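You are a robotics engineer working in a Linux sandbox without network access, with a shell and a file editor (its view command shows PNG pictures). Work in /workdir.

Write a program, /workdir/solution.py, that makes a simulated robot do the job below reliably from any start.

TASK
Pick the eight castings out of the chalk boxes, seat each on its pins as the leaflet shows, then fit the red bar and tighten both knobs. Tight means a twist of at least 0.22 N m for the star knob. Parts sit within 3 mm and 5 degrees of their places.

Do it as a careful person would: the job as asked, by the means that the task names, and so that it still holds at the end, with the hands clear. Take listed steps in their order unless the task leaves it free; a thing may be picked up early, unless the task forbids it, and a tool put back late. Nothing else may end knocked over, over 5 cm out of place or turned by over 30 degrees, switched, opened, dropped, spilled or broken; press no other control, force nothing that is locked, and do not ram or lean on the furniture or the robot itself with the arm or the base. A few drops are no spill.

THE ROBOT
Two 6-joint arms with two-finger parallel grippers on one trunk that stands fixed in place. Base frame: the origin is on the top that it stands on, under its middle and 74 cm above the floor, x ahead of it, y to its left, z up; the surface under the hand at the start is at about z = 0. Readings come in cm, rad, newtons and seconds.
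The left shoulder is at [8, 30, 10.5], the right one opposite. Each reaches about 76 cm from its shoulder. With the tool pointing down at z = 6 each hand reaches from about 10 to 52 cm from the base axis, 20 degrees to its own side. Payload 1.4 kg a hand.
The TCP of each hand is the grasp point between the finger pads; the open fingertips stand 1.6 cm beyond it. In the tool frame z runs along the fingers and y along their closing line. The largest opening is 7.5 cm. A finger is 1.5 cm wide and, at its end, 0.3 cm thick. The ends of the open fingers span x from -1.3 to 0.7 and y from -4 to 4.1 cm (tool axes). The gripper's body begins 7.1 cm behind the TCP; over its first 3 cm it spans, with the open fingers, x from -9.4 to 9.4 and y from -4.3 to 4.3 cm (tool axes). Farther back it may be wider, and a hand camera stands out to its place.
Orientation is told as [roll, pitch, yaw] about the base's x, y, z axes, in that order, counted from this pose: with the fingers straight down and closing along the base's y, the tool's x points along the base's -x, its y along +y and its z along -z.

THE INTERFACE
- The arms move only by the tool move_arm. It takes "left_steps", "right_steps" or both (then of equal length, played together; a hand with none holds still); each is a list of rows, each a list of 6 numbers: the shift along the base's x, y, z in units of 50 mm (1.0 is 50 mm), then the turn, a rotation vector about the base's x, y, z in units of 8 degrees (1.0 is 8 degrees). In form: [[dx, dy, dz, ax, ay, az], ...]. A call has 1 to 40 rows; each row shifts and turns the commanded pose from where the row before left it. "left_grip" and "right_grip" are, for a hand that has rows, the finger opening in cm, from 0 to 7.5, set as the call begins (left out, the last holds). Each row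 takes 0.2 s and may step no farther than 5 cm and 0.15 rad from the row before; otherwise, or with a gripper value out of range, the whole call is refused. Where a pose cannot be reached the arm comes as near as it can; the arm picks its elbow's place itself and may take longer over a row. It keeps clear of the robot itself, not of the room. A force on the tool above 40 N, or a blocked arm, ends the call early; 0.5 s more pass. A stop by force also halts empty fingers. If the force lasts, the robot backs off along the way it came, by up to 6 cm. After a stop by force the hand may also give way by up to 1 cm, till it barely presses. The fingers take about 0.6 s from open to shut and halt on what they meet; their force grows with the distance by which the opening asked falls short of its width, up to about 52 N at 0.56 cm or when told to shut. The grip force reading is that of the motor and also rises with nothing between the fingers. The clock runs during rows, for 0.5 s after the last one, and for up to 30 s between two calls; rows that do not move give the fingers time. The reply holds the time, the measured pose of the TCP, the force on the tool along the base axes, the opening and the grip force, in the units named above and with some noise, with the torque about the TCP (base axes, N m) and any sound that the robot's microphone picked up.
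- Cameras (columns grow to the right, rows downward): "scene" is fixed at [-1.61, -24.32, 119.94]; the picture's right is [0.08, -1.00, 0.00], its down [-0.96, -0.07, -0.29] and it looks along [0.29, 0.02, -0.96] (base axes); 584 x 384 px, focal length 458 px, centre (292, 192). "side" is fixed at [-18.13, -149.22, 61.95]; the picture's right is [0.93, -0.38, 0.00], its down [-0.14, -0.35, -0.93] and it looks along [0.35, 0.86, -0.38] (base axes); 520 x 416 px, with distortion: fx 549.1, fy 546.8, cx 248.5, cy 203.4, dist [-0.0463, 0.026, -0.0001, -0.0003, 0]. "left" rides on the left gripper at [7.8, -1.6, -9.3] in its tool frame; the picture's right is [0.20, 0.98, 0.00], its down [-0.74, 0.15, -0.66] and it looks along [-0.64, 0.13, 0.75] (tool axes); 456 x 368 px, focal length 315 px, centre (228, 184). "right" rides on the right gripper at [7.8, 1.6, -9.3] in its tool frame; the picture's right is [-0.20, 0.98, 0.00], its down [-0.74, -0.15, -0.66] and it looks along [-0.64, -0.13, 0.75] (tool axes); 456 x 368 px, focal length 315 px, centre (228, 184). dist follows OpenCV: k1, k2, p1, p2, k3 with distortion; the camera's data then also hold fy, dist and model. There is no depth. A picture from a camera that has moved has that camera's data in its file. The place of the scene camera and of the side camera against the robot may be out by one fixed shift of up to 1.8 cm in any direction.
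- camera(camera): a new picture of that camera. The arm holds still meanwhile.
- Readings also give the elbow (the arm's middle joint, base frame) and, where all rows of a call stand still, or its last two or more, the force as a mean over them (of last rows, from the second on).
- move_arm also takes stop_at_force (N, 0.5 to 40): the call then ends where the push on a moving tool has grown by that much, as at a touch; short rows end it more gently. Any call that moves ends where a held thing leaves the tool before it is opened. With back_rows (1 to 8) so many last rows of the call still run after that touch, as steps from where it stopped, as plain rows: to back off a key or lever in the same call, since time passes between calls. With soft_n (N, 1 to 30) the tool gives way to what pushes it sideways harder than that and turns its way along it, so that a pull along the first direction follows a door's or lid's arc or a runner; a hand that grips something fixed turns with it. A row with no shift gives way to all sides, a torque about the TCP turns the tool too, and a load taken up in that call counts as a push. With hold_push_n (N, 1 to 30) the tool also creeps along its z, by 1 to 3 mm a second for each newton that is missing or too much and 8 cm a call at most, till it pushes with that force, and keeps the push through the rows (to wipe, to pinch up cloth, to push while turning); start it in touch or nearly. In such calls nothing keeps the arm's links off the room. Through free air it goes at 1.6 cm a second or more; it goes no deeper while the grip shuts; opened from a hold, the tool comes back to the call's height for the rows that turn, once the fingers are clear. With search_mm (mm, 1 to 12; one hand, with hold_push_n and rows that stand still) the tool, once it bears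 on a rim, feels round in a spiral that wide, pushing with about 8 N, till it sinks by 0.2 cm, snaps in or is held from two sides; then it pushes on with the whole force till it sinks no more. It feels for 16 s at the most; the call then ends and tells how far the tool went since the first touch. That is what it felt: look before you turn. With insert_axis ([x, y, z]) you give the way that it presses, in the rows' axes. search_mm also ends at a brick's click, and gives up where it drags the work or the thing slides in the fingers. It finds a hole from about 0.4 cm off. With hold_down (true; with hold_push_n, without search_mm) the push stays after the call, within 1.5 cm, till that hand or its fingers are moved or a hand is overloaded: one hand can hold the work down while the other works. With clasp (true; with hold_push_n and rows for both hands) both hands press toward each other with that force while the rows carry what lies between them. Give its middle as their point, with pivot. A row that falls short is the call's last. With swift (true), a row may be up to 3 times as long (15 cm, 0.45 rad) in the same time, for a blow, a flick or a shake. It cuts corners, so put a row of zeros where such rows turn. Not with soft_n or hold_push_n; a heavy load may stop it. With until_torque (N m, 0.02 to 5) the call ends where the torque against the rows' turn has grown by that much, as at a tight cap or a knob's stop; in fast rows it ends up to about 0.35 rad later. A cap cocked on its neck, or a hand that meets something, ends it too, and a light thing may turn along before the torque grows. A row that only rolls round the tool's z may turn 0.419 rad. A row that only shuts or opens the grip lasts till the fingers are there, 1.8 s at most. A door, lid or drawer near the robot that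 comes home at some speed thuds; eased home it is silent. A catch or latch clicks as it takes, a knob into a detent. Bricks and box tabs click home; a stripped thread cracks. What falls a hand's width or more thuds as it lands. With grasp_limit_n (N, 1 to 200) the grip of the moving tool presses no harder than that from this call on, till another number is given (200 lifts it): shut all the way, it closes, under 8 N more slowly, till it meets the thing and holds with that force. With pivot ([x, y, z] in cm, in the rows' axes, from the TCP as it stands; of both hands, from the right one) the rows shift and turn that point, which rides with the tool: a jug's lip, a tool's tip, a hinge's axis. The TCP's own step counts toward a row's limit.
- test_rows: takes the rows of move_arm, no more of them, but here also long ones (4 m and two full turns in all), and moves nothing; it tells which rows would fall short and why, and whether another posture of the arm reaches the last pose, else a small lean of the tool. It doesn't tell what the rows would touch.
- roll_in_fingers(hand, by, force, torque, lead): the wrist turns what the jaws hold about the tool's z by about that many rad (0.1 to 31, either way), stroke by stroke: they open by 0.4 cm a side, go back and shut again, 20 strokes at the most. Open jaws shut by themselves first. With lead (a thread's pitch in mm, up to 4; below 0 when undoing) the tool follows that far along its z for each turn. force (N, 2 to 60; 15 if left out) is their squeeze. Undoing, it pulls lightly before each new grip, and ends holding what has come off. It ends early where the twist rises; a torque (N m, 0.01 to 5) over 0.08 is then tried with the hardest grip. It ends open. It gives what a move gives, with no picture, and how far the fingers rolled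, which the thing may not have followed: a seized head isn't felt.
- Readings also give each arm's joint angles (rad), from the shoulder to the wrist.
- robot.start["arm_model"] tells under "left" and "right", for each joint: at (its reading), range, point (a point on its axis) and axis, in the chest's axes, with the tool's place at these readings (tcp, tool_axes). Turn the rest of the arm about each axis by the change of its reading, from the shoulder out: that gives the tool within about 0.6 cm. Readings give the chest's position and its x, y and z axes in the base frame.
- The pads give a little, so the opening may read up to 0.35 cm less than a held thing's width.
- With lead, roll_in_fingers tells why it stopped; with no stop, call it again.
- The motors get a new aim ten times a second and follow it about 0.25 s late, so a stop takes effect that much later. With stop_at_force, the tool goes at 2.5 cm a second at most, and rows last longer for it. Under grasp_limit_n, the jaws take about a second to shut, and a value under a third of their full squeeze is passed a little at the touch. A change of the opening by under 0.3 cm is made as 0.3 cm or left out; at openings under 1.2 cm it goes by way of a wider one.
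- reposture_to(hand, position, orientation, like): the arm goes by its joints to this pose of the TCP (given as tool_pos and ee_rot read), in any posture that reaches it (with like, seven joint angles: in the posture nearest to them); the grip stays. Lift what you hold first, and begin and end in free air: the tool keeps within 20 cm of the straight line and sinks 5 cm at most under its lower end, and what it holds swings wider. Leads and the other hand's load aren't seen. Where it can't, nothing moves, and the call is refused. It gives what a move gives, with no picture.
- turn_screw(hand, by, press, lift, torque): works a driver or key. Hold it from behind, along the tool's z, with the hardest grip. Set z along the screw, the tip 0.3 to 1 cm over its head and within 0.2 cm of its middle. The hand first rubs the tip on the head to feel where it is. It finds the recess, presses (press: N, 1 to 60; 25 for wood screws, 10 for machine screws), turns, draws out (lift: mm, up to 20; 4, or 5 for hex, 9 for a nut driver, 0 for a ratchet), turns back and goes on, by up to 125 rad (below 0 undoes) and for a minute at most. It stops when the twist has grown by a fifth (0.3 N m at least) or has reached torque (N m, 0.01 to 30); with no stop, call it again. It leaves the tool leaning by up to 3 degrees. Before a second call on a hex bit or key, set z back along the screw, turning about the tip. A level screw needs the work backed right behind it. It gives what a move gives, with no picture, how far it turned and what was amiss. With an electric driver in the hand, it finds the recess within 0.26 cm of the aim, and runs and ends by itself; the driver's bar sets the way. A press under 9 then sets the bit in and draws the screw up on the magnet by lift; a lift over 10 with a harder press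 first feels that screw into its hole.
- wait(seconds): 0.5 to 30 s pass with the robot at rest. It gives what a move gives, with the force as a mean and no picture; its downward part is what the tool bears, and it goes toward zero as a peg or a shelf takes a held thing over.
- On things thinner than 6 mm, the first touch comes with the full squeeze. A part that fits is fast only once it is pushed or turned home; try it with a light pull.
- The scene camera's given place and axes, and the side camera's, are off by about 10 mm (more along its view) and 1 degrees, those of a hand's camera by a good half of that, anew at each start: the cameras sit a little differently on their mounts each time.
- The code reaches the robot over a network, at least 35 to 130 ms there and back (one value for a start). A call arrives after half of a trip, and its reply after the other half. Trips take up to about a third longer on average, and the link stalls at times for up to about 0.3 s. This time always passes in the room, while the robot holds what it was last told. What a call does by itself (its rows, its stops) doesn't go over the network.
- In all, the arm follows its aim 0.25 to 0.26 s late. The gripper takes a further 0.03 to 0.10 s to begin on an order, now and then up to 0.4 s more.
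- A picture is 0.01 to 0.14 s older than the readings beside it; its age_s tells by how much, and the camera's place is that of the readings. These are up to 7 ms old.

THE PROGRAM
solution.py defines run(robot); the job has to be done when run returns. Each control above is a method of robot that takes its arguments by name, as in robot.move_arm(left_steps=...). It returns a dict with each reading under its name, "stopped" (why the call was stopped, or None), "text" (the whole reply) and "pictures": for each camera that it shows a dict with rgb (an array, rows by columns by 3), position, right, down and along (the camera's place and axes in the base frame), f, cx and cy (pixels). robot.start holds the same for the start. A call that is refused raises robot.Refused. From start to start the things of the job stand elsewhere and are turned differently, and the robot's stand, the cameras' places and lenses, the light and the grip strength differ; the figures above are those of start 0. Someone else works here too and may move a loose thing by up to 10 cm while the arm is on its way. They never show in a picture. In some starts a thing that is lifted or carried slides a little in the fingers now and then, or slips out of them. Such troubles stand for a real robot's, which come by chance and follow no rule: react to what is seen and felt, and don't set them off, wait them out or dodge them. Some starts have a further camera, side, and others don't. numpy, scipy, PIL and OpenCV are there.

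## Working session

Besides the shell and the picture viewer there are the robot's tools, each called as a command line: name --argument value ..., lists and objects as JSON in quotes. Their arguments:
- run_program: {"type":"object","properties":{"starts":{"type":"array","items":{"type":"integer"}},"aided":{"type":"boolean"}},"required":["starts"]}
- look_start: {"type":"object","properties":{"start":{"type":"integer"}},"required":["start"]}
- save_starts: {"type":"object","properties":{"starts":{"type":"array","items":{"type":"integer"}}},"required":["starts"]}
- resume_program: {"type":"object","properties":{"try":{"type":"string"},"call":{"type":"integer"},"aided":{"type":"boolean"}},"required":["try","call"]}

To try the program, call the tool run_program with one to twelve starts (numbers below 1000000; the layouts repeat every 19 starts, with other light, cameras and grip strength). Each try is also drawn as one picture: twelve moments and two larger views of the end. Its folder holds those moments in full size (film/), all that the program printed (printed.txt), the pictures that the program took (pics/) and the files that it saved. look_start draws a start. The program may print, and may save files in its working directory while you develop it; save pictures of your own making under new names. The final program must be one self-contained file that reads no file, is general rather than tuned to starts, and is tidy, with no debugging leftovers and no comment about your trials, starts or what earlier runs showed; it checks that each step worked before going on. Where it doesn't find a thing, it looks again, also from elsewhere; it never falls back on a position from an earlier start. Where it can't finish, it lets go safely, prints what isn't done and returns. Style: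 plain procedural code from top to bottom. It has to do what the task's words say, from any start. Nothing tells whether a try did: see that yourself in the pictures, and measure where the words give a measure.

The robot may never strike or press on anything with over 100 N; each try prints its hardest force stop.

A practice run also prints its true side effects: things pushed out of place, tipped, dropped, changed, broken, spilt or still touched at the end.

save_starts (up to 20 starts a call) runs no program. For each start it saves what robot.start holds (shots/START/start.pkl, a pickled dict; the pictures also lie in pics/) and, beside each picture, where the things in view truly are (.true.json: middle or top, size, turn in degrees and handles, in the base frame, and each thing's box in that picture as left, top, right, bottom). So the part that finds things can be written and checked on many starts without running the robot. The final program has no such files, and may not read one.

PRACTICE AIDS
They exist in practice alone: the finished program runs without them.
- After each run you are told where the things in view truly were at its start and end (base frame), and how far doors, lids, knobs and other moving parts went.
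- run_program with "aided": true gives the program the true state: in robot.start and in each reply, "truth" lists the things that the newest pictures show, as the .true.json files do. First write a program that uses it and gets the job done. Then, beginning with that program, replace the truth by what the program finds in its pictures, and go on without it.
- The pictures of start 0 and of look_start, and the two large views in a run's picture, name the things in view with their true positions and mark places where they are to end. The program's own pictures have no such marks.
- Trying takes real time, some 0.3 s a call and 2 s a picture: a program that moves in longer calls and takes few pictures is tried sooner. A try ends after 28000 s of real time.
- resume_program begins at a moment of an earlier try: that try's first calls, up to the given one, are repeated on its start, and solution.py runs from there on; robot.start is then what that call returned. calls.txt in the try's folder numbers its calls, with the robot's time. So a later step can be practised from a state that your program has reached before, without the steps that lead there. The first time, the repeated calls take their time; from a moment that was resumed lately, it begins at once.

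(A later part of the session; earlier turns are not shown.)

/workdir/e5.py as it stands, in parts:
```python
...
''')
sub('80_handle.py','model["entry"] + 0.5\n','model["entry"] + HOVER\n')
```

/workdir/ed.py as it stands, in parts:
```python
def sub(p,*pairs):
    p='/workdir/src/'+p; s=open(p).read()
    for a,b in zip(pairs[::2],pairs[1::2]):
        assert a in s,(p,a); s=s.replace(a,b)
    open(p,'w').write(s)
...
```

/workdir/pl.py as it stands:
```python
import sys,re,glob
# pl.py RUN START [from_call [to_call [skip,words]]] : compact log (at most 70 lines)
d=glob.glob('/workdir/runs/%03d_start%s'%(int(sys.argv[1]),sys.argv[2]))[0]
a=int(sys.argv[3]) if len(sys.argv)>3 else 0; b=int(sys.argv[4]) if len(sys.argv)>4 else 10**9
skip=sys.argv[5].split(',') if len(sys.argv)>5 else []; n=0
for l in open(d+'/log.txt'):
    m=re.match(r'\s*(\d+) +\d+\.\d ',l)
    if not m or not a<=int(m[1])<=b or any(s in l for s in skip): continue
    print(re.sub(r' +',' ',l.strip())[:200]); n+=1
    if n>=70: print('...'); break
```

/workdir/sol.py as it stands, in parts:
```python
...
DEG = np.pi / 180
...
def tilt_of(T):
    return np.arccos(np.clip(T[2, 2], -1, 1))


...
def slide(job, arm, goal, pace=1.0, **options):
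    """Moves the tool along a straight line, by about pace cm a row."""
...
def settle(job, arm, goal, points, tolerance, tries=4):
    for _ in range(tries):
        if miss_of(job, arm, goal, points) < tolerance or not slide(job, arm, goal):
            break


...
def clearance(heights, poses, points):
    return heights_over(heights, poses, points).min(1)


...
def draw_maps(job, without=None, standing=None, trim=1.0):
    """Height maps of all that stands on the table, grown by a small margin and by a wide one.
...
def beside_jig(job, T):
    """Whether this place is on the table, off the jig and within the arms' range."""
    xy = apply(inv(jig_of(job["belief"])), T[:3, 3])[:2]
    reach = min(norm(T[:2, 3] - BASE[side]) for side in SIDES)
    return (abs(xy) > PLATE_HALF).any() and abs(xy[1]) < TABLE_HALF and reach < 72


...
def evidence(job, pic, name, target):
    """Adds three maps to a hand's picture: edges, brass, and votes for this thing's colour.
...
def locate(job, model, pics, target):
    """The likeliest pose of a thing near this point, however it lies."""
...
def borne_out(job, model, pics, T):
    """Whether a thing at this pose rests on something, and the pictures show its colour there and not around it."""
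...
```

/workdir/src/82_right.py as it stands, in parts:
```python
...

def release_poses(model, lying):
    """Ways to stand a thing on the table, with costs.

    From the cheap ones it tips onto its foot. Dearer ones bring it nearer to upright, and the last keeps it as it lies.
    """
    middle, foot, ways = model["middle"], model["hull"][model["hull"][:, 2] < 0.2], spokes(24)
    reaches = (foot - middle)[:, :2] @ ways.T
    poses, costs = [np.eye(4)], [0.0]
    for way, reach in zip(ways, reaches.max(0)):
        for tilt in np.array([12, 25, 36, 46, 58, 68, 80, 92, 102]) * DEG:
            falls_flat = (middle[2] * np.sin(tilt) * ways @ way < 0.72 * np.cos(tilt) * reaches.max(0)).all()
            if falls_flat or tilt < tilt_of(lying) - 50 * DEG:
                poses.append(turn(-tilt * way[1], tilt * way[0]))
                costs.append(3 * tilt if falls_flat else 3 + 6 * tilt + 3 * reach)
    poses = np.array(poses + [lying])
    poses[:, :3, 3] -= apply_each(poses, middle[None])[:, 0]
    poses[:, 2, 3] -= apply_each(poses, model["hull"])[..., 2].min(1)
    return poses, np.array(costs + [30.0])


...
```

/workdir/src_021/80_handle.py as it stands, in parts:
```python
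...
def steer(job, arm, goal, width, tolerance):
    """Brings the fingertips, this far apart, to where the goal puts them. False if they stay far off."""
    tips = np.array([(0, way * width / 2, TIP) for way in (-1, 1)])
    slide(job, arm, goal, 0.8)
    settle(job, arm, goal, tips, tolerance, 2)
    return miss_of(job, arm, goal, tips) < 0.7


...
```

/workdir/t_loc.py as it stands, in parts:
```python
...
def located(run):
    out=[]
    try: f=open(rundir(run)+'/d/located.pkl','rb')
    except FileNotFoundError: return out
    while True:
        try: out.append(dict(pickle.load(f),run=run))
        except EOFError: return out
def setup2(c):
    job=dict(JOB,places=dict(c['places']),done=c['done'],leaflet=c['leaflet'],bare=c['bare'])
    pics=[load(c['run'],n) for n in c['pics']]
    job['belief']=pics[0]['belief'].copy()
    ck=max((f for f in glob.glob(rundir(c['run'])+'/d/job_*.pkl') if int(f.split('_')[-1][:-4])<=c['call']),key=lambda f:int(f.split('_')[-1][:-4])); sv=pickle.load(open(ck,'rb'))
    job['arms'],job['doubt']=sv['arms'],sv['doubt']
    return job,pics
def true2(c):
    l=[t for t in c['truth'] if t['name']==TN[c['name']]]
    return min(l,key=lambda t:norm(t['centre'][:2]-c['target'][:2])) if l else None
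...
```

```bash
cd /workdir; cat src/65_things.py src/75_fallen.py
```

```text
# ---------------------------------------------------------------- keeping track of the loose things

def match_near(pic, model, T, search, swing, spread):
    """Fits a model near the pose T: within search cm along its own level, and within the angle swing."""
    step = max(0.12, search / 12)
    shifts = grid_of((search, step), (search, step), (0.7 * (search > 1), 0.7))
    angle = step / norm(model["hull"][:, :2], axis=1).max()
    poses = [T @ turn(z=k * angle) for k in range(-int(swing / angle), int(swing / angle) + 1, 2)] + [T]
    tried = [best_shift(pic, model["channel"], edges_of(model, pic, pose)[::2], pose, shifts) for pose in poses]
    pose = max(tried, key=lambda entry: entry[1])[0]
    for reaches in ((6, 4), (2.5, 1.5)):
        prior = T @ levelled(inv(T) @ pose, 0.0)
        fit = fit_edges(pic, model["channel"], edges_of(model, pic, pose), prior, spread, pose, reaches)
        pose = fit["pose"]
    return fit


def convincing(fit, share=0.75):
    return fit["match"] > share and fit["seen"] > 0.3


def overlap(job, name, T, other, U):
    """Whether two things at these poses would stand on the same ground."""
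    if norm(T[:2, 3] - U[:2, 3]) > 24:
        return False
    a, b = (apply(pose, job["models"][n]["relief"][::19])[:, :2] for n, pose in ((name, T), (other, U)))
    near = cdist(a, b) < 0.3
    return max(near.any(0).mean(), near.any(1).mean()) > 0.12


def claim(job, name, T):
    """Notes where a thing lies; whatever else was thought to lie there doesn't."""
    for other, place in list(job["places"].items()):
        if other != name and other not in job["done"] and overlap(job, name, T, other, place):
            forget(job, other)
    job["places"][name] = T
    job["sure"].add(name)


def forget(job, name):
    job["places"].pop(name, None)
    job["sure"].discard(name)


def note_sighting(job, pic, name, fit):
    """Takes a fit of a thing that lies flat on the table as its place, and learns from it."""
    job["belief"][LOOSE_AT] = *fit["pose"][:2, 3], yaw_of(fit["pose"])
    job["doubt"][LOOSE_AT, :] = job["doubt"][:, LOOSE_AT] = 0
    job["doubt"][LOOSE_AT, LOOSE_AT] = np.diag(DOUBT[LOOSE_AT] ** 2)
    claim(job, name, levelled(learn(job, pic, loose_of, fit)))


def loose_names(job, kind):
    return [name for name, model in job["models"].items() if model["kind"] == kind and name not in job["done"]]


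def beside_jig(job, T):
    """Whether this place is on the table, off the jig and within the arms' range."""
    xy = apply(inv(jig_of(job["belief"])), T[:3, 3])[:2]
    reach = min(norm(T[:2, 3] - BASE[side]) for side in SIDES)
    return (abs(xy) > PLATE_HALF).any() and abs(xy[1]) < TABLE_HALF and reach < 72


def recognise(job, pic, name, middle, half):
    """Looks for a thing around this point in a hand's picture. Other castings are noted too."""
    model, corner, size, cell = job["models"][name], middle[:2] - half, (2 * half, 2 * half), half / 100
    if model["kind"] == "casting":
        spots = spot_castings(pic, [job["models"][n] for n in loose_names(job, "casting")], corner, size, cell)
        distinct = []
        for score, other, T in spots:
            if score > 0.25 and not any(n == other and norm(U - T) < 1 for n, U in distinct):
                distinct.append((other, T))
        fits = [(other, match_near(pic, job["models"][other], T, 0.25, 0, ON_TABLE)) for other, T in distinct[:16]]
        fits = [(other, fit) for other, fit in fits if fit["good"].reshape(-1, 2 * RING_POINTS).mean(1).min() > 0.5]
    elif model["kind"] == "knob":
        spots = spot_knobs(pic, corner, size, cell)
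        fits = [(name, match_near(pic, model, T, 1.44, 30 * DEG, ON_TABLE)) for _, T in spots]
    else:
        T = spot_rectangle(pic, "red", BAR_HALF, 1.0)[1]
        fits = [(name, match_near(pic, model, T, 3.0, 4 * DEG, ON_TABLE))]
    taken = {}
    for other, fit in sorted(fits, key=lambda entry: -entry[1]["match"]):
        T = fit["pose"]
        if (convincing(fit) and fit["seen"] > 0.55 and other not in taken and beside_jig(job, T) and abs(T[2, 3]) < 1.0
                and not any(overlap(job, other, T, n, U["pose"]) for n, U in taken.items())):
            taken[other] = fit
            claim(job, other, levelled(T, 0.0))
    if name in taken:
        note_sighting(job, pic, name, taken[name])
    return name in taken


def survey(job, pic):
    """Gives rough places to the things that no hand camera has confirmed, from a scene picture."""
    if job["leaflet"] is not None:
        hide(pic, np.eye(4), leaflet_face(job["leaflet"], 0.0))
    note_bare_table(job, pic)
    wanted = [name for name in job["models"] if name not in job["sure"]]
    spots = spot_castings(pic, [job["models"][name] for name in wanted if name in NESTS], *TABLE, 0.2)
    if "red bar" in wanted:
        score, T = spot_rectangle(pic, "red", BAR_HALF, 1.0)
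        spots.append((score, "red bar", T))
    for score, T in spot_knobs(pic, *TABLE, 0.2):
        left = T[1, 3] > job["belief"][JIG_AT][1]
        spots += [(0.4 + 0.3 * score - 0.02 * (left != (name == "left knob")), name, T)
                  for name in wanted if job["models"][name]["kind"] == "knob"]
    for name in wanted:
        forget(job, name)
    for score, name, T in sorted(spots, key=lambda entry: -entry[0]):
        if (score > 0.45 and name not in job["places"] and beside_jig(job, T)
                and not any(overlap(job, name, T, other, U) for other, U in job["places"].items())
                and not any(other == name and norm(T[:2, 3] - U[:2, 3]) < 3 for other, U in job["dead ends"])):
            job["places"][name] = T
    draw_maps(job)


def view_place(job, name, target, wide, wish=None):
    """Looks at a point of the table with the hand that sees it best, and tells if the thing is there."""
    draw_maps(job)
    options = []
    for side in SIDES:
        wished = wish is not None and wish[0] == side
        yaw = wish[1] if wished else np.arctan2(target[1] - BASE[side][1], target[0] - BASE[side][0])
        cost, pose = view_from(job, side, target, yaw, (30, 33, 36, 40) if wide else (20, 23, 26, 30, 36), 3.0)
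        options.append((cost - 6 * wished, side, pose))
    cost, side, pose = min(options, key=lambda option: option[0])
    if not np.isfinite(cost):
        return False
    arm = job["arms"][side]
    open_hand(job, arm)
    return travel(job, arm, pose) and recognise(job, look(job, arm), name, target, 17 if wide else 12)


def find(job, name):
    """Gets a close look at a thing: where it was last seen, then by the scene camera, then all over the table."""
    job["dead ends"] = []
    for attempt in range(4):
        if name not in job["places"]:
            for arm in job["arms"].values():
                park(job, arm, (AWAY, ASIDE)[attempt == 2])
            survey(job, scene_picture(job))
        if name in job["places"]:
            place, wish = job["places"][name], None
            plan = plan_move(job, name, ferry=False)
            if plan and name != "red bar":
                wish = plan["side"], yaw_of(place @ job["models"][name]["grips"][plan["grip"]] @ DOWN)
            for wide in (name == "red bar", True):
                if name in job["places"] and view_place(job, name, place[:3, 3] + [0, 0, 1.5], wide, wish):
                    return True
                wish = None
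            if name not in job["places"] or not recover(job, name, place, 0.0):
                job["dead ends"].append((name, place))
                forget(job, name)
            if name in job["done"]:
                return False
    for x, y in sorted(grid_of((27, 18), (72, 18)) + [29, 0], key=lambda xy: xy[1]):
        if beside_jig(job, shift(x, y)) and view_place(job, name, np.array([x, y, 1.5]), True):
            return True
    return False


# ---------------------------------------------------------------- finding a thing that has fallen

def evidence(job, pic, name, target):
    """Adds three maps to a hand's picture: edges, brass, and votes for this thing's colour.

    A vote is 1 where the colour shows, -1 where it doesn't, and 0 where something else may hide it.
    """
    seen, model = see_jig(job, aim_camera(job, pic)), job["models"][name]
    jig = jig_of(job["belief"])
    pic["pose"] = jig @ inv(seen) @ pic["pose"]
    if job["leaflet"] is not None:
        hide(pic, shift(-0.7, 0, -1.5), leaflet_face(job["leaflet"], 1.0))
    plate = cover(pic, dict(corners=at_height(grid_of((1, 2), (1, 2)) * PLATE_HALF, 0.0)[None]), jig)
    shade, mauve, blue = (cv2.blur(pic[channel], (3, 3)) - np.median(np.r_[0, pic[channel][pic["hidden"] + off == 0]])
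                          for channel, off in (("shade", 0), ("mauve", plate), ("blue", plate)))
    neutral = 2.6 - abs(blue - 0.02) / 0.045
    grey = np.minimum(mauve / 0.012 + 3 * cv2.erode(plate, np.ones((11, 11))), neutral)
    black = np.minimum((4 * mauve - shade) / 0.5, neutral + 0.7)
    brass = (blue < -0.3) & (mauve - blue / 2 > 0.12) & (mauve < 0.08)
    level = {"casting": np.where(pic["colour"].max(2) > 248, 1.0, grey), "bar": mauve / 0.17,
             "knob": np.maximum(black, 2 * brass)}[model["kind"]]
    votes, known = cv2.morphologyEx(np.tanh(2 * level - 2), cv2.MORPH_OPEN, None), np.zeros(level.shape, np.uint8)
    if model["kind"] != "bar":
        known = cover(pic, job["jig"], jig) | cover(pic, job["body"], np.eye(4))
        # Shadows are narrow, so a broad black patch on a casting or on the bar is a knob that lies on top.
        broad = cv2.morphologyEx(votes, cv2.MORPH_OPEN, cv2.getStructuringElement(cv2.MORPH_ELLIPSE, (17, 17))) > 0
        for other in job["places"].keys() - {name}:
            on_top = broad & (model["kind"] == "knob" != job["models"][other]["kind"])
            known |= cover(pic, job["models"][other], job["places"][other]) > on_top
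        unknown = cv2.erode((votes > known + pic["hidden"]).astype(np.uint8), None)
        _, blobs, stats, _ = cv2.connectedComponentsWithStats(unknown)
        areas = stats[:, cv2.CC_STAT_AREA] * (norm(pic["pose"][:3, 3] - target) / pic["f"]) ** 2
        known |= unknown & (areas > 3 * np.ptp(model["hull"], axis=0)[:2].prod())[blobs]
    maps = dict(votes=np.where(cv2.dilate(known, np.ones((5, 5))), np.minimum(votes, 0) * (known == 0), votes),
                brass=brass, edges=np.tanh(np.hypot(*np.gradient(pic["shade"])) / 0.06))
    return dict(pic, **{key: np.pad((image * (1 - pic["hidden"]))[1:-1, 1:-1], 1).astype(np.float32)
                        for key, image in maps.items()})


def agreement(job, model, pics, T):
    """How many pixels speak for a thing at this pose; fewer if it floats over the table or sinks into it."""
    low = apply(T, model["hull"])[:, 2].min()
    total = -300 * (low if beside_jig(job, T) else min(low - PLATE_TOP, 0)) ** 2
    for pic in pics:
        mask = cover(pic, model, T)
        total += pic["votes"][mask > 0].sum() + 2 * pic["edges"][mask > cv2.erode(mask, None)].sum()
        if model["kind"] == "knob":
            insert = cover(pic, dict(corners=model["corners"][-1:] * [1, 1, 0.3]), T) > pic["hidden"]
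            total += (3 * pic["brass"][insert] - 0.5 * ((pic["pose"] - T)[:3, 3] @ T[:3, 2] < 0)).sum()
    return total


def stir(model, step, twirl=(0, 0, 0)):
    """The change of pose that moves a thing's points by about these six lengths, after a turn about its middle."""
    middle, radii = shift(z=model["hull"][:, 2].max() / 2), np.sqrt(model["spread"].sum() - model["spread"])
    return middle @ twist(step / np.r_[radii, 1, 1, 1]) @ turn(*twirl) @ inv(middle)


def climb(model, score, poses, sizes, width):
    """Improves each pose by random steps of these sizes, width of them at a time."""
    dice = np.random.default_rng(0)
    for size in sizes:
        steps = size * dice.normal(size=(width, 6)) * (dice.random((width, 6)) < 0.6)
        tried = poses[:, None] @ np.array([np.eye(4)] + [stir(model, step) for step in steps])
        poses = tried[np.arange(len(poses)), np.reshape(score(tried.reshape(-1, 4, 4)), (len(poses), -1)).argmax(1)]
    return poses


def best_of(score, poses, count):
    """So many poses that differ from each other, best first."""
    kept = []
    for T in poses[np.argsort(score(poses))[::-1]]:
        if len(kept) < count and all(norm((T - U)[:3] * [2, 2, 3, 1]) > 1.5 for U in kept):
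            kept.append(T)
    return np.array(kept)


def rough_poses(model, pics, target):
    """Poses in any attitude at which a thing lies within what all pictures show of its colour."""
    half, cell = 12.0 + norm(model["hull"], axis=1).max(), 0.3
    corner, shape = np.r_[target[:2] - half, -0.6], np.array([2 * half / cell, 2 * half / cell, 40], int)
    voxels = corner + cell * np.moveaxis(np.indices(shape), 0, -1)
    volume = np.mean([sample(cv2.blur(pic["votes"], (7, 7)), project(pic, np.eye(4), voxels)) for pic in pics], 0)
    volume = np.pad(volume[1:-1, 1:-1, 1:-1], 1, constant_values=-1)
    dice = np.random.default_rng(0)
    points = dice.choice(model["relief"], 80)

    def score(poses):
        cells = np.clip(np.rint((apply_each(poses, points) - corner) / cell).astype(int), 0, shape - 1)
        return volume[cells[..., 0], cells[..., 1], cells[..., 2]].mean(1)

    weights = np.maximum(volume.ravel(), 0.0).astype(float) ** 4 + 1e-9
    poses = np.tile(np.eye(4), (30000, 1, 1))
    poses[:, :3, :3] = Rotation.from_quat(dice.normal(size=(len(poses), 4))).as_matrix()
    poses[:, :3, 3] = (dice.choice(voxels.reshape(-1, 3), len(poses), p=weights / weights.sum())
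                       - np.einsum("nij,nj->ni", poses[:, :3, :3], dice.choice(points, len(poses))))
    return best_of(score, climb(model, score, best_of(score, poses, 200), np.geomspace(1.0, 0.15, 20), 30), 30)


def locate(job, model, pics, target):
    """The likeliest pose of a thing near this point, however it lies."""
    def score(poses):
        return [agreement(job, model, pics, T) for T in poses]

    def polished(T):
        result = minimize(lambda step: -score([T @ stir(model, step)])[0], np.zeros(6), method="Nelder-Mead",
                          options=dict(initial_simplex=0.35 * np.eye(7, 6) - 0.05, maxfev=250, xatol=0.02, fatol=5))
        return T @ stir(model, result.x)

    twirls = np.array([stir(model, np.zeros(6), k * np.pi / 5 * axis) for k in range(10) for axis in np.eye(3)[:2]])
    poses = rough_poses(model, pics, target)
    for _ in range(2):
        poses = best_of(score, (poses[:, None] @ twirls).reshape(-1, 4, 4), 16)
        poses = best_of(score, climb(model, score, poses, [0.5, 0.4, 0.3, 0.3, 0.2, 0.2], 15), 5)
        poses = best_of(score, np.array([polished(T) for T in poses]), 3)
    return poses[0]


def borne_out(job, model, pics, T):
    """Whether a thing at this pose rests on something, and the pictures show its colour there and not around it."""
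    if T[0, 3] > WALL_X or clearance(job["close map"], T[None], model["relief"])[0] > 0.7:
        return False
    inside, around = [np.zeros(1)], [np.zeros(1)]
    for pic in pics:
        mask = cover(pic, model, T)
        inside.append(pic["votes"][mask > 0])
        around.append(pic["votes"][cv2.dilate(mask, np.ones((13, 13))) > cv2.dilate(mask, np.ones((5, 5)))])
    inside, around = np.concatenate(inside), np.concatenate(around).clip(0)
    return inside.mean() - 4 * around.mean() > max(0.18, 0.35 * abs(inside).mean())


def views_round(job, side, target, far):
    """Poses from which a hand sees a place from four sides, and their cost."""
    toward = np.arctan2(target[1] - BASE[side][1], target[0] - BASE[side][0])
    views = [view_from(job, side, target, toward + yaw * DEG, np.arange(32 if far else 24, 42, 3), 20.0)
             for yaw in (-90, -30, 30, 90)]
    return sum(min(cost, 100) for cost, _ in views), [pose for cost, pose in views if np.isfinite(cost)]
```

```bash
cd /workdir; cat src/85_knob.py src/90_run.py; cat x4.py; cat t_lall.py; cat t_bo.py
```

```text
# ---------------------------------------------------------------- turning the knobs

def screw_poses(job, arm, foot, angles, pitch=0.0):
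    """The tool's poses when it is turned clockwise by these angles about a knob whose foot is at this point."""
    poses = shift(*foot) @ hinge(2, yaw_of(thing_of(job, arm)) - angles)
    poses[:, 2, 3] -= pitch * angles / (2 * np.pi)
    return poses @ inv(arm["held"])


def turning_room(job, arm, foot, way):
    """How far the hand can turn about the knob: clockwise for way 1, else the other way."""
    angles = np.arange(0, 200, 5) * DEG
    free = leeway(job, arm["side"], screw_poses(job, arm, foot, way * angles)) > 0.04
    free[:free[:8].argmax() + 1] = True
    return angles[np.argmin(np.r_[free[1:], False])]


def stroke(job, arm, foot, angle, pace, pitch=0.0, **options):
    """Turns the hand clockwise about the knob, by pace a row."""
    poses = screw_poses(job, arm, foot, np.linspace(0, angle, int(abs(angle) / pace) + 2)[1:], pitch)
    return drive(job, arm, joints_for(job, arm["side"], poses), touching=True, **options)


def start_thread(job, arm, above):
    """Presses the held knob lightly on its stud and turns it. True if a light pull then doesn't lift it."""
    pressed = shift(z=-HOVER - LEAD_IN - 0.25) @ above
    slide(job, arm, pressed @ inv(arm["held"]), 0.3, touching=True)
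    angle = turning_room(job, arm, pressed[:3, 3], 1)
    stroke(job, arm, pressed[:3, 3], angle, 5 * DEG)
    tool = tool_of(job, arm)
    slide(job, arm, shift(z=0.9) @ tool, 0.4, touching=True)
    if arm["thing"] and tool_of(job, arm)[2, 3] < tool[2, 3] + 0.4:
        slide(job, arm, tool, 0.4, touching=True)
        return True
    if arm["thing"] and slide(job, arm, shift(z=1.3) @ tool, 0.4):
        stroke(job, arm, thing_of(job, arm)[:3, 3], -angle, 7.5 * DEG)
    return False


def draw_tight(job, arm, foot):
    """Turns on in small steps. True once the knob resists with the twist asked for."""
    for pose in screw_poses(job, arm, foot, np.arange(1, 17) * 1.5 * DEG):
        if arm["twist"] <= TIGHT:
            drive(job, arm, joints_for(job, arm["side"], pose[None]), touching=True)
    return arm["twist"] > TIGHT


def wind_back(job, arm, model, foot):
    """Opens the fingers, turns the hand back by whole lobes, and shuts them. True if they hold the knob."""
    set_fingers(job, arm, KNOB_OPENING)
    if not arm["in_step"]:
        get_in_step(job, arm)
    for lean in np.array([0, 8, 16]) * DEG:
        arm["held"] = inv(model["grips"][np.isclose(model["leans"], lean)][0])
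        if turning_room(job, arm, foot, 1) + turning_room(job, arm, foot, -1) > 140 * DEG:
            break
    stroke(job, arm, foot, -(turning_room(job, arm, foot, -1) // (60 * DEG)) * 60 * DEG, 7.5 * DEG)
    settle(job, arm, screw_poses(job, arm, foot, np.zeros(1))[0], np.zeros((1, 3)), 0.3, 1)
    set_fingers(job, arm, 0.0)
    return 3.0 < arm["gap"] < 4.1


def reach_for_knob(job, arm, model, rise):
    """Brings the open hand down, by sight, round a knob that stands this far up its stud. Returns the knob's foot."""
    on_stud, grips = model["nest"] @ shift(z=rise), model["grips"][model["leans"] == 0]
    grip = grips[leeway(job, arm["side"], jig_of(job["belief"]) @ on_stud @ grips).argmax()]
    draw_maps(job)
    set_fingers(job, arm, KNOB_OPENING)
    if not travel(job, arm, backed(jig_of(job["belief"]) @ on_stud @ grip, 4.0)):
        return None
    knob = see_jig(job, look(job, arm)) @ on_stud
    slide(job, arm, backed(knob @ grip, 2.5), 0.8)
    return knob[:3, 3] if steer(job, arm, knob @ grip, KNOB_OPENING, 0.2) else None


def tighten(job, arm):
    """Turns the started knob down stroke by stroke, slowly toward the end of its thread, till it is tight.

    After a missed hold the hand comes down on the knob anew, then the other hand does. A knob that
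    neither finds on its stud has fallen.
    """
    model, foot = arm["thing"], thing_of(job, arm)[:3, 3]
    job["places"][model["name"]], arm["thing"] = thing_of(job, arm), None
    turns_left, felt = (model["entry"] - LEAD_IN) / PITCH, False
    for attempt, arm in enumerate((arm, arm, other_arm(job, arm), arm)):
        if attempt:
            foot = reach_for_knob(job, arm, model, max(turns_left, 0) * PITCH)
        while foot is not None and turns_left > -3 and wind_back(job, arm, model, foot):
            angle, before, felt = turning_room(job, arm, foot, 1), arm["q"][5], felt or attempt > 0
            if angle < 30 * DEG:
                break
            whole = stroke(job, arm, foot, angle, (7.5 if turns_left > 1.5 else 3.0) * DEG, PITCH, until_torque=0.3)
            turns = (angle if whole else max(before - arm["q"][5], 0.3)) / (2 * np.pi)
            turns_left, foot = turns_left - turns, foot - [0, 0, PITCH * turns]
            if (arm["twist"] > 0.25 or not whole) and draw_tight(job, arm, foot):
                let_go(job, arm, KNOB_OPENING)
                if not check_off(job, arm, model["name"]):
                    job["stuck"].add(model["name"])
                return
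        let_go(job, arm, KNOB_OPENING)
        if turns_left <= -3:
            break
    job["stuck" if felt or turns_left <= -3 else "fallen"].add(model["name"])


# ---------------------------------------------------------------- the job

def new_job(robot):
    models = [*map(casting_model, NESTS), bar_model(), knob_model("left knob", 1), knob_model("right knob", -1)]
    return {"robot": robot, "arms": {side: new_arm(robot.start, side) for side in SIDES},
            "models": {model["name"]: model for model in models},
            "outlines": jig_map(), "jig": jig_model(), "body": body_model(), "belief": np.zeros(len(DOUBT)),
            "doubt": np.diag(DOUBT ** 2), "scene fix": np.eye(4), "jig seen": False, "leaflet": None,
            "places": {}, "sure": set(), "done": set(), "fallen": set(), "stuck": set(), "dead ends": [],
            "bare": np.zeros(MAP[1], bool)}


def get_bearings(job):
    """Parks the arms, finds the jig and the leaflet, calibrates both arms, and surveys the table."""
    draw_maps(job)
    for arm in job["arms"].values():
        drive(job, arm, joint_path(arm["q"], TUCKED + [arm["q"][0], 0, 0, 0, 0, 0], 0.0, 5.0), rest=0)
    for posture in (AWAY, ASIDE, AWAY):
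        for arm in job["arms"].values():
            park(job, arm, posture)
        pic = scene_picture(job)
        score, rough = spot_rectangle(pic, "blue", PLATE_HALF, PLATE_TOP)
        if score >= 0.2:
            break
    else:
        return False
    job["belief"][JIG_AT] = *rough[:2, 3], yaw_of(rough), PLATE_TOP
    job["jig seen"], job["leaflet"] = True, spot_leaflet(pic, rough)
    draw_maps(job)
    for side in sorted(SIDES, key=lambda side: -norm(rough[:2, 3] - BASE[side])):
        views = JIG_VIEWS if norm(rough[:2, 3] - BASE[side]) < 48 else JIG_VIEWS[:3]
        if not calibrate(job, job["arms"][side], views) and not calibrate(job, job["arms"][side], JIG_VIEWS[::-1]):
            return False
    job["scene fix"] = shift(*(jig_of(job["belief"]) - rough)[:2, 3])
    pic["pose"] = job["scene fix"] @ pic["given"]
    job["leaflet"] = spot_leaflet(pic, jig_of(job["belief"]))
    survey(job, pic)
    return True


def install(job, name):
    """Gets one thing into its place on the jig, starting over from a new look after each mishap."""
    model = job["models"][name]
    for _ in range(12):
        if name in job["fallen"]:
            recover(job, name, job["places"][name], 18.0)
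            job["fallen"].discard(name)
        if name in job["done"] | job["stuck"] or not find(job, name):
            return
        plan = plan_move(job, name) or plan_move(job, name, LEAST_SPARE)
        if plan is None:
            return
        arm, origin = job["arms"][plan["side"]], levelled(job["places"][name], 0.0)
        arm["barred"] = False
        if not pick(job, arm, name, plan["grip"], plan["spare"]):
            note_setback(job, name, plan)
        elif plan["spot"] is not None:
            set_down(job, arm, plan["spot"])
        elif not seat(job, arm, plan["turn"]):
            if arm["thing"]:
                note_setback(job, name, plan)
                set_down(job, arm, origin)
        elif model["kind"] == "knob":
            tighten(job, arm)
        else:
            let_go(job, arm, arm["gap"] + (1.1 if model["kind"] == "casting" else SPARE))
            if not check_off(job, arm, name):
                job["fallen"].add(name)
        if arm["gap"] < 0.5:
            let_go(job, arm, 0.0)


def load_jig(job):
    """The leaflet's steps in their order. A thing that fails is tried again after the others."""
    for step in (list(NESTS), ["red bar"], ["left knob", "right knob"]):
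        for name in step + step:
            install(job, name)
        if not job["done"].issuperset(step):
            return


def clear_away(job):
    """Lays down whatever a hand still holds, and parks the arms."""
    draw_maps(job)
    for arm in job["arms"].values():
        if arm["thing"]:
            spots = free_spots(job, arm["thing"])
            spots = spots[leeway(job, arm["side"], spots @ inv(arm["held"])) > 0]
            here = thing_of(job, arm)
            set_down(job, arm, min(spots, key=lambda spot: norm(spot - here), default=levelled(here, 0.0)))
        park(job, arm, ASIDE)


def run(robot):
    job = new_job(robot)
    try:
        if get_bearings(job):
            load_jig(job)
    except (robot.Refused, cv2.error, ValueError) as error:
        print("Stopped:", error)
    clear_away(job)
    left = [name for name in job["models"] if name not in job["done"]]
    print("Not done: " + ", ".join(left) if left else "Done: castings seated, bar fitted, both knobs tight.")
def experiment(robot):
    global seat
    start=int(_os.getcwd().split('start')[-1])
    if not 100<=start<200: return _run(robot)
    rng=np.random.default_rng(start); real=seat; seen=set()
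    def dropping(job,arm,turned):
        m=arm['thing']; name=m['name']
        if name in seen or rng.random()>.42: seen.add(name); return real(job,arm,turned)
        seen.add(name); on_jig=rng.random()<(.5 if start<140 else .9); spots=free_spots(job,m); goal=None
        for k in range(3000):
            if on_jig: T=jig_of(job['belief'])@m['nest']@flat(rng.normal()*3,rng.normal()*3,turned+rng.normal()*.4); tilt=rng.uniform(0,25)*(name!='red bar'); h=rng.uniform(5.5,8)
            elif len(spots): T=spots[rng.integers(len(spots))]; tilt=rng.uniform(65,110 if k<1500 else 90)*(name!='red bar') if k<2500 else 0; h=rng.uniform(2,4)
            else: break
            a=np.pi/2*(rng.random()<.3)+np.pi*rng.integers(2)+rng.normal()*.2
            T=T@turn(np.cos(a)*tilt*DEG,np.sin(a)*tilt*DEG); T=shift(z=h-apply(T,m['hull'])[:,2].min())@T
            G=(T@inv(arm['held']))[None]
            if (on_jig or abs(T[1,3]-job['belief'][1])<45) and leeway(job,arm['side'],G)[0]>.03 and clearance(job['wide map'],G,hand_points(OPEN))[0]>1.5 and G[0,2,2]<-.05: goal=G[0]; break
        if goal is None: return real(job,arm,turned)
        travel(job,arm,shift(z=2)@goal); slide(job,arm,goal)
        if not arm['thing']: return False
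        at=thing_of(job,arm); arm['thing']=None; set_fingers(job,arm,OPEN); slide(job,arm,shift(z=1)@backed(goal,4.2),.8)
        job['places'][name]=levelled(at,0.); job['fallen'].add(name); _p('DROPPED',name,'jig' if on_jig else 'table',_fmt(at))
        return False
    seat=dropping
    _run(robot)
from t_loc import *
import sys
runs=[d.split('/')[-1].replace('_start','_').lstrip('0') for d in sorted(glob.glob('runs/0[12]*_start*')) if os.path.exists(d+'/d/located.pkl')]
part=int(sys.argv[1]); k=0; redo=sys.argv[2]
for run in runs:
    for c in located(run):
        if not c.get('truth') or not true2(c): continue
        if ('knob' in c['name'])!=(redo=='knob'): continue
        k+=1
        if k%2!=part: continue
        job,pics=setup2(c); m=job['models'][c['name']]; draw_maps(job)
        if redo=='knob':
            pics=[evidence(job,p,c['name'],c['target']) for p in pics]; T=locate(job,m,pics,c['target']); ok=borne_out(job,m,pics,T)
        else: T=c['T']; ok=None
        mid=apply(T,(m['relief'].max(0)+m['relief'].min(0))/2)
        tr=min([t for t in c['truth'] if t['name']==TN[c['name']]],key=lambda t:norm(mid-t['centre']))
        print(run,c['pics'][0],ok,'miss %.1f'%norm(mid-tr['centre']),'tilt',int(tilt_of(T)/DEG),int(tr['tilt']),'off %.0f'%norm((c['target']-tr['centre'])[:2]),'gap %.2f'%clearance(job['close map'],T[None],m['relief'])[0],flush=True)
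from t_loc import *
ims=[]
for a in sys.argv[1:]:
    run,n=a.split(':'); c=case(run,int(n)); job,pics=setup2(c); m=job['models'][c['name']]
    pics=[evidence(job,p,c['name'],c['target']) for p in pics]; T=locate(job,m,pics,c['target'])
    ins=[];ar=[]
    for p in pics:
        mask=cover(p,m,T); ins.append(p['votes'][mask>0]); ar.append(p['votes'][cv2.dilate(mask,np.ones((13,13)))>cv2.dilate(mask,np.ones((5,5)))])
    i,r=np.concatenate(ins),np.concatenate(ar)
    print(a,'inside %.2f abs %.2f around+ %.2f around %.2f'%(i.mean(),abs(i).mean(),r.clip(0).mean(),r.mean()),'brass',[int(p['brass'][cover(p,m,T)>0].sum()) for p in pics])
    ims+=[show(p,None,m,T) for p in pics]+[show(p,p['votes'],m,T) for p in pics]
save('a',grid(ims,8))
```

```bash
cd /workdir; python - <<'E'
from ed import *
sub('80_handle.py','''    slide(job, arm, goal, 0.8)
    settle(job, arm, goal, tips, tolerance, 2)
''','''    if slide(job, arm, goal, 0.8):
        settle(job, arm, goal, tips, tolerance, 2)
''')
sub('82_right.py','''def release_poses(model, lying):
    """Ways to stand a thing on the table, with costs.

    From the cheap ones it tips onto its foot. Dearer ones bring it nearer to upright, and the last keeps it as it lies.
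    """''','''def release_poses(job, model, lying):
    """Ways to stand a thing on the table, with costs.

    From the cheap ones it tips onto its foot. Dearer ones bring it nearer to upright. The last keeps
    it as it lies, which is the safest way to get it out from among the jig's pins.
    """''',
'costs + [30.0])','costs + [30.0 if beside_jig(job, lying) else 4.0])',
'release_poses(model, lying)\n    pairs','release_poses(job, model, lying)\n    pairs')
E
./build.sh x4.py; (timeout 500 python t_lall.py 0 other > /tmp/o0.txt 2>&1 &) ; timeout 500 python t_lall.py 1 other > /tmp/o1.txt 2>&1; sleep 5; cat /tmp/o0.txt /tmp/o1.txt | wc -l; cat /tmp/o0.txt /tmp/o1.txt | awk '$NF>0.3' | head -40
```

```text
14
Traceback (most recent call last):
  File "/workdir/t_lall.py", line 15, in <module>
    mid=apply(T,(m['relief'].max(0)+m['relief'].min(0))/2)
  File "/workdir/sol.py", line 180, in apply
    return np.asarray(points) @ T[:3, :3].T + T[:3, 3]
                                ~^^^^^^^^
TypeError: 'NoneType' object is not subscriptable
Traceback (most recent call last):
  File "/workdir/t_lall.py", line 15, in <module>
    mid=apply(T,(m['relief'].max(0)+m['relief'].min(0))/2)
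  File "/workdir/sol.py", line 180, in apply
    return np.asarray(points) @ T[:3, :3].T + T[:3, 3]
                                ~^^^^^^^^
TypeError: 'NoneType' object is not subscriptable
```

```bash
cd /workdir; sed -i "s/        else: T=c\['T'\]; ok=None/        else: T=c['T']; ok=None\n        if T is None: continue/" t_lall.py; (timeout 550 python t_lall.py 0 other > /tmp/o0.txt 2>&1 &) ; timeout 550 python t_lall.py 1 other > /tmp/o1.txt 2>&1; sleep 8; cat /tmp/o0.txt /tmp/o1.txt | wc -l; cat /tmp/o0.txt /tmp/o1.txt | awk '$NF>0.3' | head -40
```

```text
397
14_104 133 None miss 20.8 tilt 50 90 off 19 gap 1.96
14_108 48 None miss 55.8 tilt 64 90 off 48 gap 0.95
```

```bash
cd /workdir; cat t_loc.py | head -60; python pl.py 22 144 2>/dev/null | tail -40 | cut -c1-170
```

```text
from t_fall import *
def located(run):
    out=[]
    try: f=open(rundir(run)+'/d/located.pkl','rb')
    except FileNotFoundError: return out
    while True:
        try: out.append(dict(pickle.load(f),run=run))
        except EOFError: return out
def setup2(c):
    job=dict(JOB,places=dict(c['places']),done=c['done'],leaflet=c['leaflet'],bare=c['bare'])
    pics=[load(c['run'],n) for n in c['pics']]
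    job['belief']=pics[0]['belief'].copy()
    ck=max((f for f in glob.glob(rundir(c['run'])+'/d/job_*.pkl') if int(f.split('_')[-1][:-4])<=c['call']),key=lambda f:int(f.split('_')[-1][:-4])); sv=pickle.load(open(ck,'rb'))
    job['arms'],job['doubt']=sv['arms'],sv['doubt']
    return job,pics
def true2(c):
    l=[t for t in c['truth'] if t['name']==TN[c['name']]]
    return min(l,key=lambda t:norm(t['centre'][:2]-c['target'][:2])) if l else None
def case(run,n): return [c for c in located(run) if c['pics'][0]==n][0]
if __name__=='__main__':
    ims=[]
    for a in sys.argv[1:]:
        run,n=a.split(':'); c=case(run,int(n)); job,pics=setup2(c); m=job['models'][c['name']]; tr=true2(c)
        pics=[evidence(job,p,c['name'],c['target']) for p in pics]
        for key in ('rgb','votes'):
            for p in pics:
                im=p['rgb'] if key=='rgb' else np.dstack([((p['votes']+1)*127).astype(np.uint8)]*3)
                ims.append(cv2.getRectSubPix(im,(190,160),tuple(map(float,project(p,np.eye(4),np.array(tr['centre']))))))
    save('a',grid(ims,8))
23 79.5 calibrated True [26.63 15.73 0.03 1.22] [ 2.18 -0.5 1.13 0.98 -0.64 1.39 0.61 0.01 -0.12 -0.33 -0.53] [-0. 0. 0.01 -0.54 -0.73 -0.57]
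23 79.5 survey {'red bar': '<44.50 17.00 0.00 yaw 84.0 tilt 0.0>', 'far hub carrier': '<22.86 46.74 0.00 yaw 77.4 tilt 0.0>', 'near hub carrier': '<24.12 -35.11 0.00 yaw 
23 79.5 CHECKPOINT install far steering arm
23 79.5 find far steering arm
23 79.5 plan far steering arm <42.89 -29.98 0.00 yaw 72.0 tilt 0.0> None
24 102.3 drive l 19 err [-0.27 0.28 0.15] dq [-0.04 0.28 -0.7 0.29 1.32 -0. ] F [1.1, 0.8, -0.9] Mz -0.02 gap 7.5
25 106.3 drive r 14 err [-0.07 0.18 0.03] dq [ 0.03 0.48 -0.68 0.84 0.54 0. ] F [-5.5, -0.8, -1.2] Mz 0.05 gap 7.5
26 106.3 look #10 <40.83 -29.81 9.65 yaw 0.0 tilt 0.9>
26 106.3 recognise far steering arm [ 42.89 -29.98 1.5 ] 12
26 106.3 match far steering arm 1.00 seen 0.94 d [ 0.13 0.09 -0.64] [ 0.06 -0.15 -0.2 ]
26 106.3 match near steering arm 0.65 seen 0.95 d [ 0.07 0. -0.33] [-0.12 -0.14 -0.21]
26 106.3 match far steering arm 0.75 seen 0.89 d [-0.05 -0.06 -0.02] [ 0.01 0.13 -0.17]
26 106.3 match near steering arm 0.67 seen 1.00 d [ 0.04 -0.02 -0.61] [-0.02 -0.18 -0.17]
26 106.3 match near steering arm 0.67 seen 1.00 d [-0.08 -0.05 0.77] [-0. 0.16 -0.17]
26 106.3 match near caliper bracket 0.68 seen 0.95 d [-0.08 -0.57 -0.16] [0. 0.05 0.21]
26 106.3 match far caliper bracket 0.64 seen 0.95 d [ 0.06 0.43 -0.23] [-0. -0.05 0.22]
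26 106.3 match drop link 0.78 seen 0.64 d [0.06 0.01 0.16] [ 0.06 -0.04 -0.09]
26 106.3 match far caliper bracket 0.57 seen 0.95 d [ 0.05 -0.45 -0.24] [-0. 0.05 0.21]
26 106.3 => True
26 106.3 => True
27 106.3 scene #11
27 106.3 plan far steering arm <43.94 -29.16 -0.06 yaw 73.4 tilt 0.0> {side=right grip=4 spot=<16.00 -9.00 0.00 yaw -15.0 tilt 0.0> turn=0.00 spare=2.00} lean 8 cost 0.2
27 106.3 pick right far steering arm 4 2.00
28 111.9 drive r 15 err [ 0.05 -0.14 -0.19] dq [-0.02 -0.03 0.52 -0.72 -0.45 -0.16] F [4.1, 0.3, 1.1] Mz -0.05 gap 7.5
29 111.9 look #12 <44.29 -28.62 5.90 yaw 101.3 tilt 7.6>
29 111.9 match far steering arm 0.96 seen 0.84 d [0.06 0.26 0.12] [-0.04 -0.3 0.01]
30 113.9 drive r 3 err [ 0.05 -0.12 -0.11] dq [ 0.02 0.16 0.06 -0.2 -0.47 0.07] F [0.5, -0.5, 1.4] Mz -0.03 gap 7.5
31 113.9 look #13 <44.56 -28.45 3.98 yaw 101.6 tilt 7.6>
31 113.9 match far steering arm 0.98 seen 0.95 d [0.29 0.14 0.06] [ 0.04 -0.01 -0.09]
32 115.1 fingers 3.7 gap 3.7 force 0.1
32 115.1 take right far steering arm <1.34 0.13 2.02 yaw 28.0 tilt 8.0> 1.70 2.13
33 116.9 drive r 3 err [-0.01 -0.09 0.06] dq [-0.02 -0.2 0.18 -0.13 -0.23 -0.06] F [0.5, -0.3, 1.2] Mz 0.05 gap 3.7
34 117.9 fingers 0.0 gap 1.61 force 53.7
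34 117.9 => True
35 120.1 drive r 5 err [-0.2 0.18 -0.07] dq [ 0.15 -0.03 0.17 0.21 0.34 -0.2 ] F [-0.4, 0.7, -3.8] Mz -0.04 gap 1.61
35 120.1 => True
35 120.1 set_down right <16.00 -9.00 0.00 yaw -15.0 tilt 0.0>
36 127.7 drive r 32 err [-0.05 0.04 0.16] dq [-0.13 -0.15 -0.21 0.28 0.42 0.08] F [2.2, 2.5, 0.5] Mz 0.02 gap 1.61
37 127.7 look #14 <16.74 -9.33 5.73 yaw 12.9 tilt 7.5>
...
```

```bash
cd /workdir; python t_bo.py 22_144:226 22_144:256
```

```text
22_144:226 inside 0.25 abs 0.30 around+ 0.00 around -0.41 brass [0, 0, 0, 17]
22_144:256 inside 0.23 abs 0.29 around+ 0.00 around -0.41 brass [0, 0, 0, 23]
```

View /workdir/v/a.png

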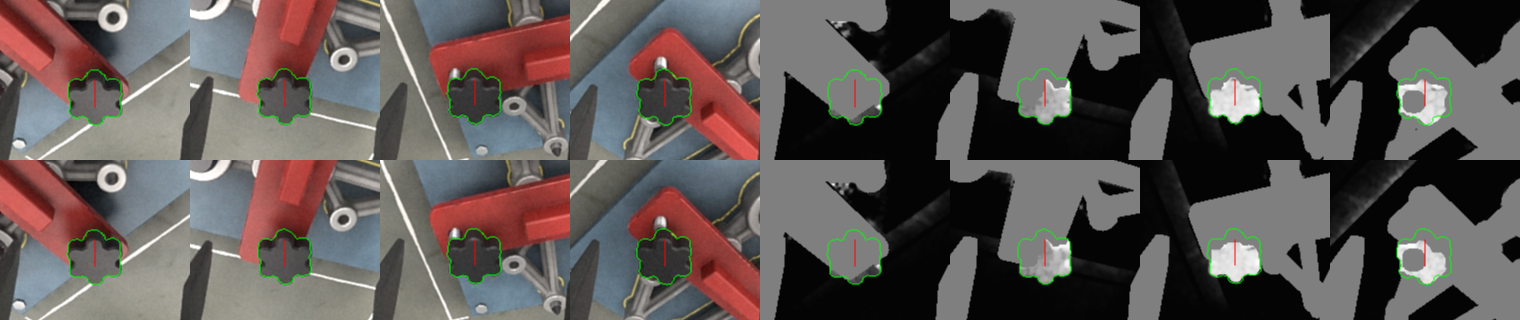

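```bash
cd /workdir; python - <<'E'
from t_loc import *
for c in located('22_144'):
    if 'knob' not in c['name']: continue
    job,pics=setup2(c); m=job['models'][c['name']]; draw_maps(job); tr=true2(c) if c.get('truth') else None
    if tr is None or norm((tr['centre']-c['target'])[:2])>10: continue
    pics=[evidence(job,p,c['name'],c['target']) for p in pics]; T=locate(job,m,pics,c['target'])
    print(c['pics'],c['name'],borne_out(job,m,pics,T),T[:3,3].round(1),int(tilt_of(T)/DEG),tr['centre'],tr['tilt'],clearance(job['close map'],T[None],m['relief']))
E
```

```text
[200, 201, 202, 203] left knob True [33.9 52.4  0.3] 57 [36.1, 51.2, 1.5] 57 [-2.94]
[207, 208, 209, 210] left knob True [36.4 44.7 -0.5] 1 [37.3, 43.8, 1.4] 0 [-3.41]
[226, 227, 228, 229] right knob True [27.9  0.7  4.4] 0 [27.8, 0.4, 6.0] 0 [-1.07]
[256, 257, 258, 259] right knob True [28.   0.8  4.4] 0 [27.8, 0.4, 6.0] 0 [-1.08]
```

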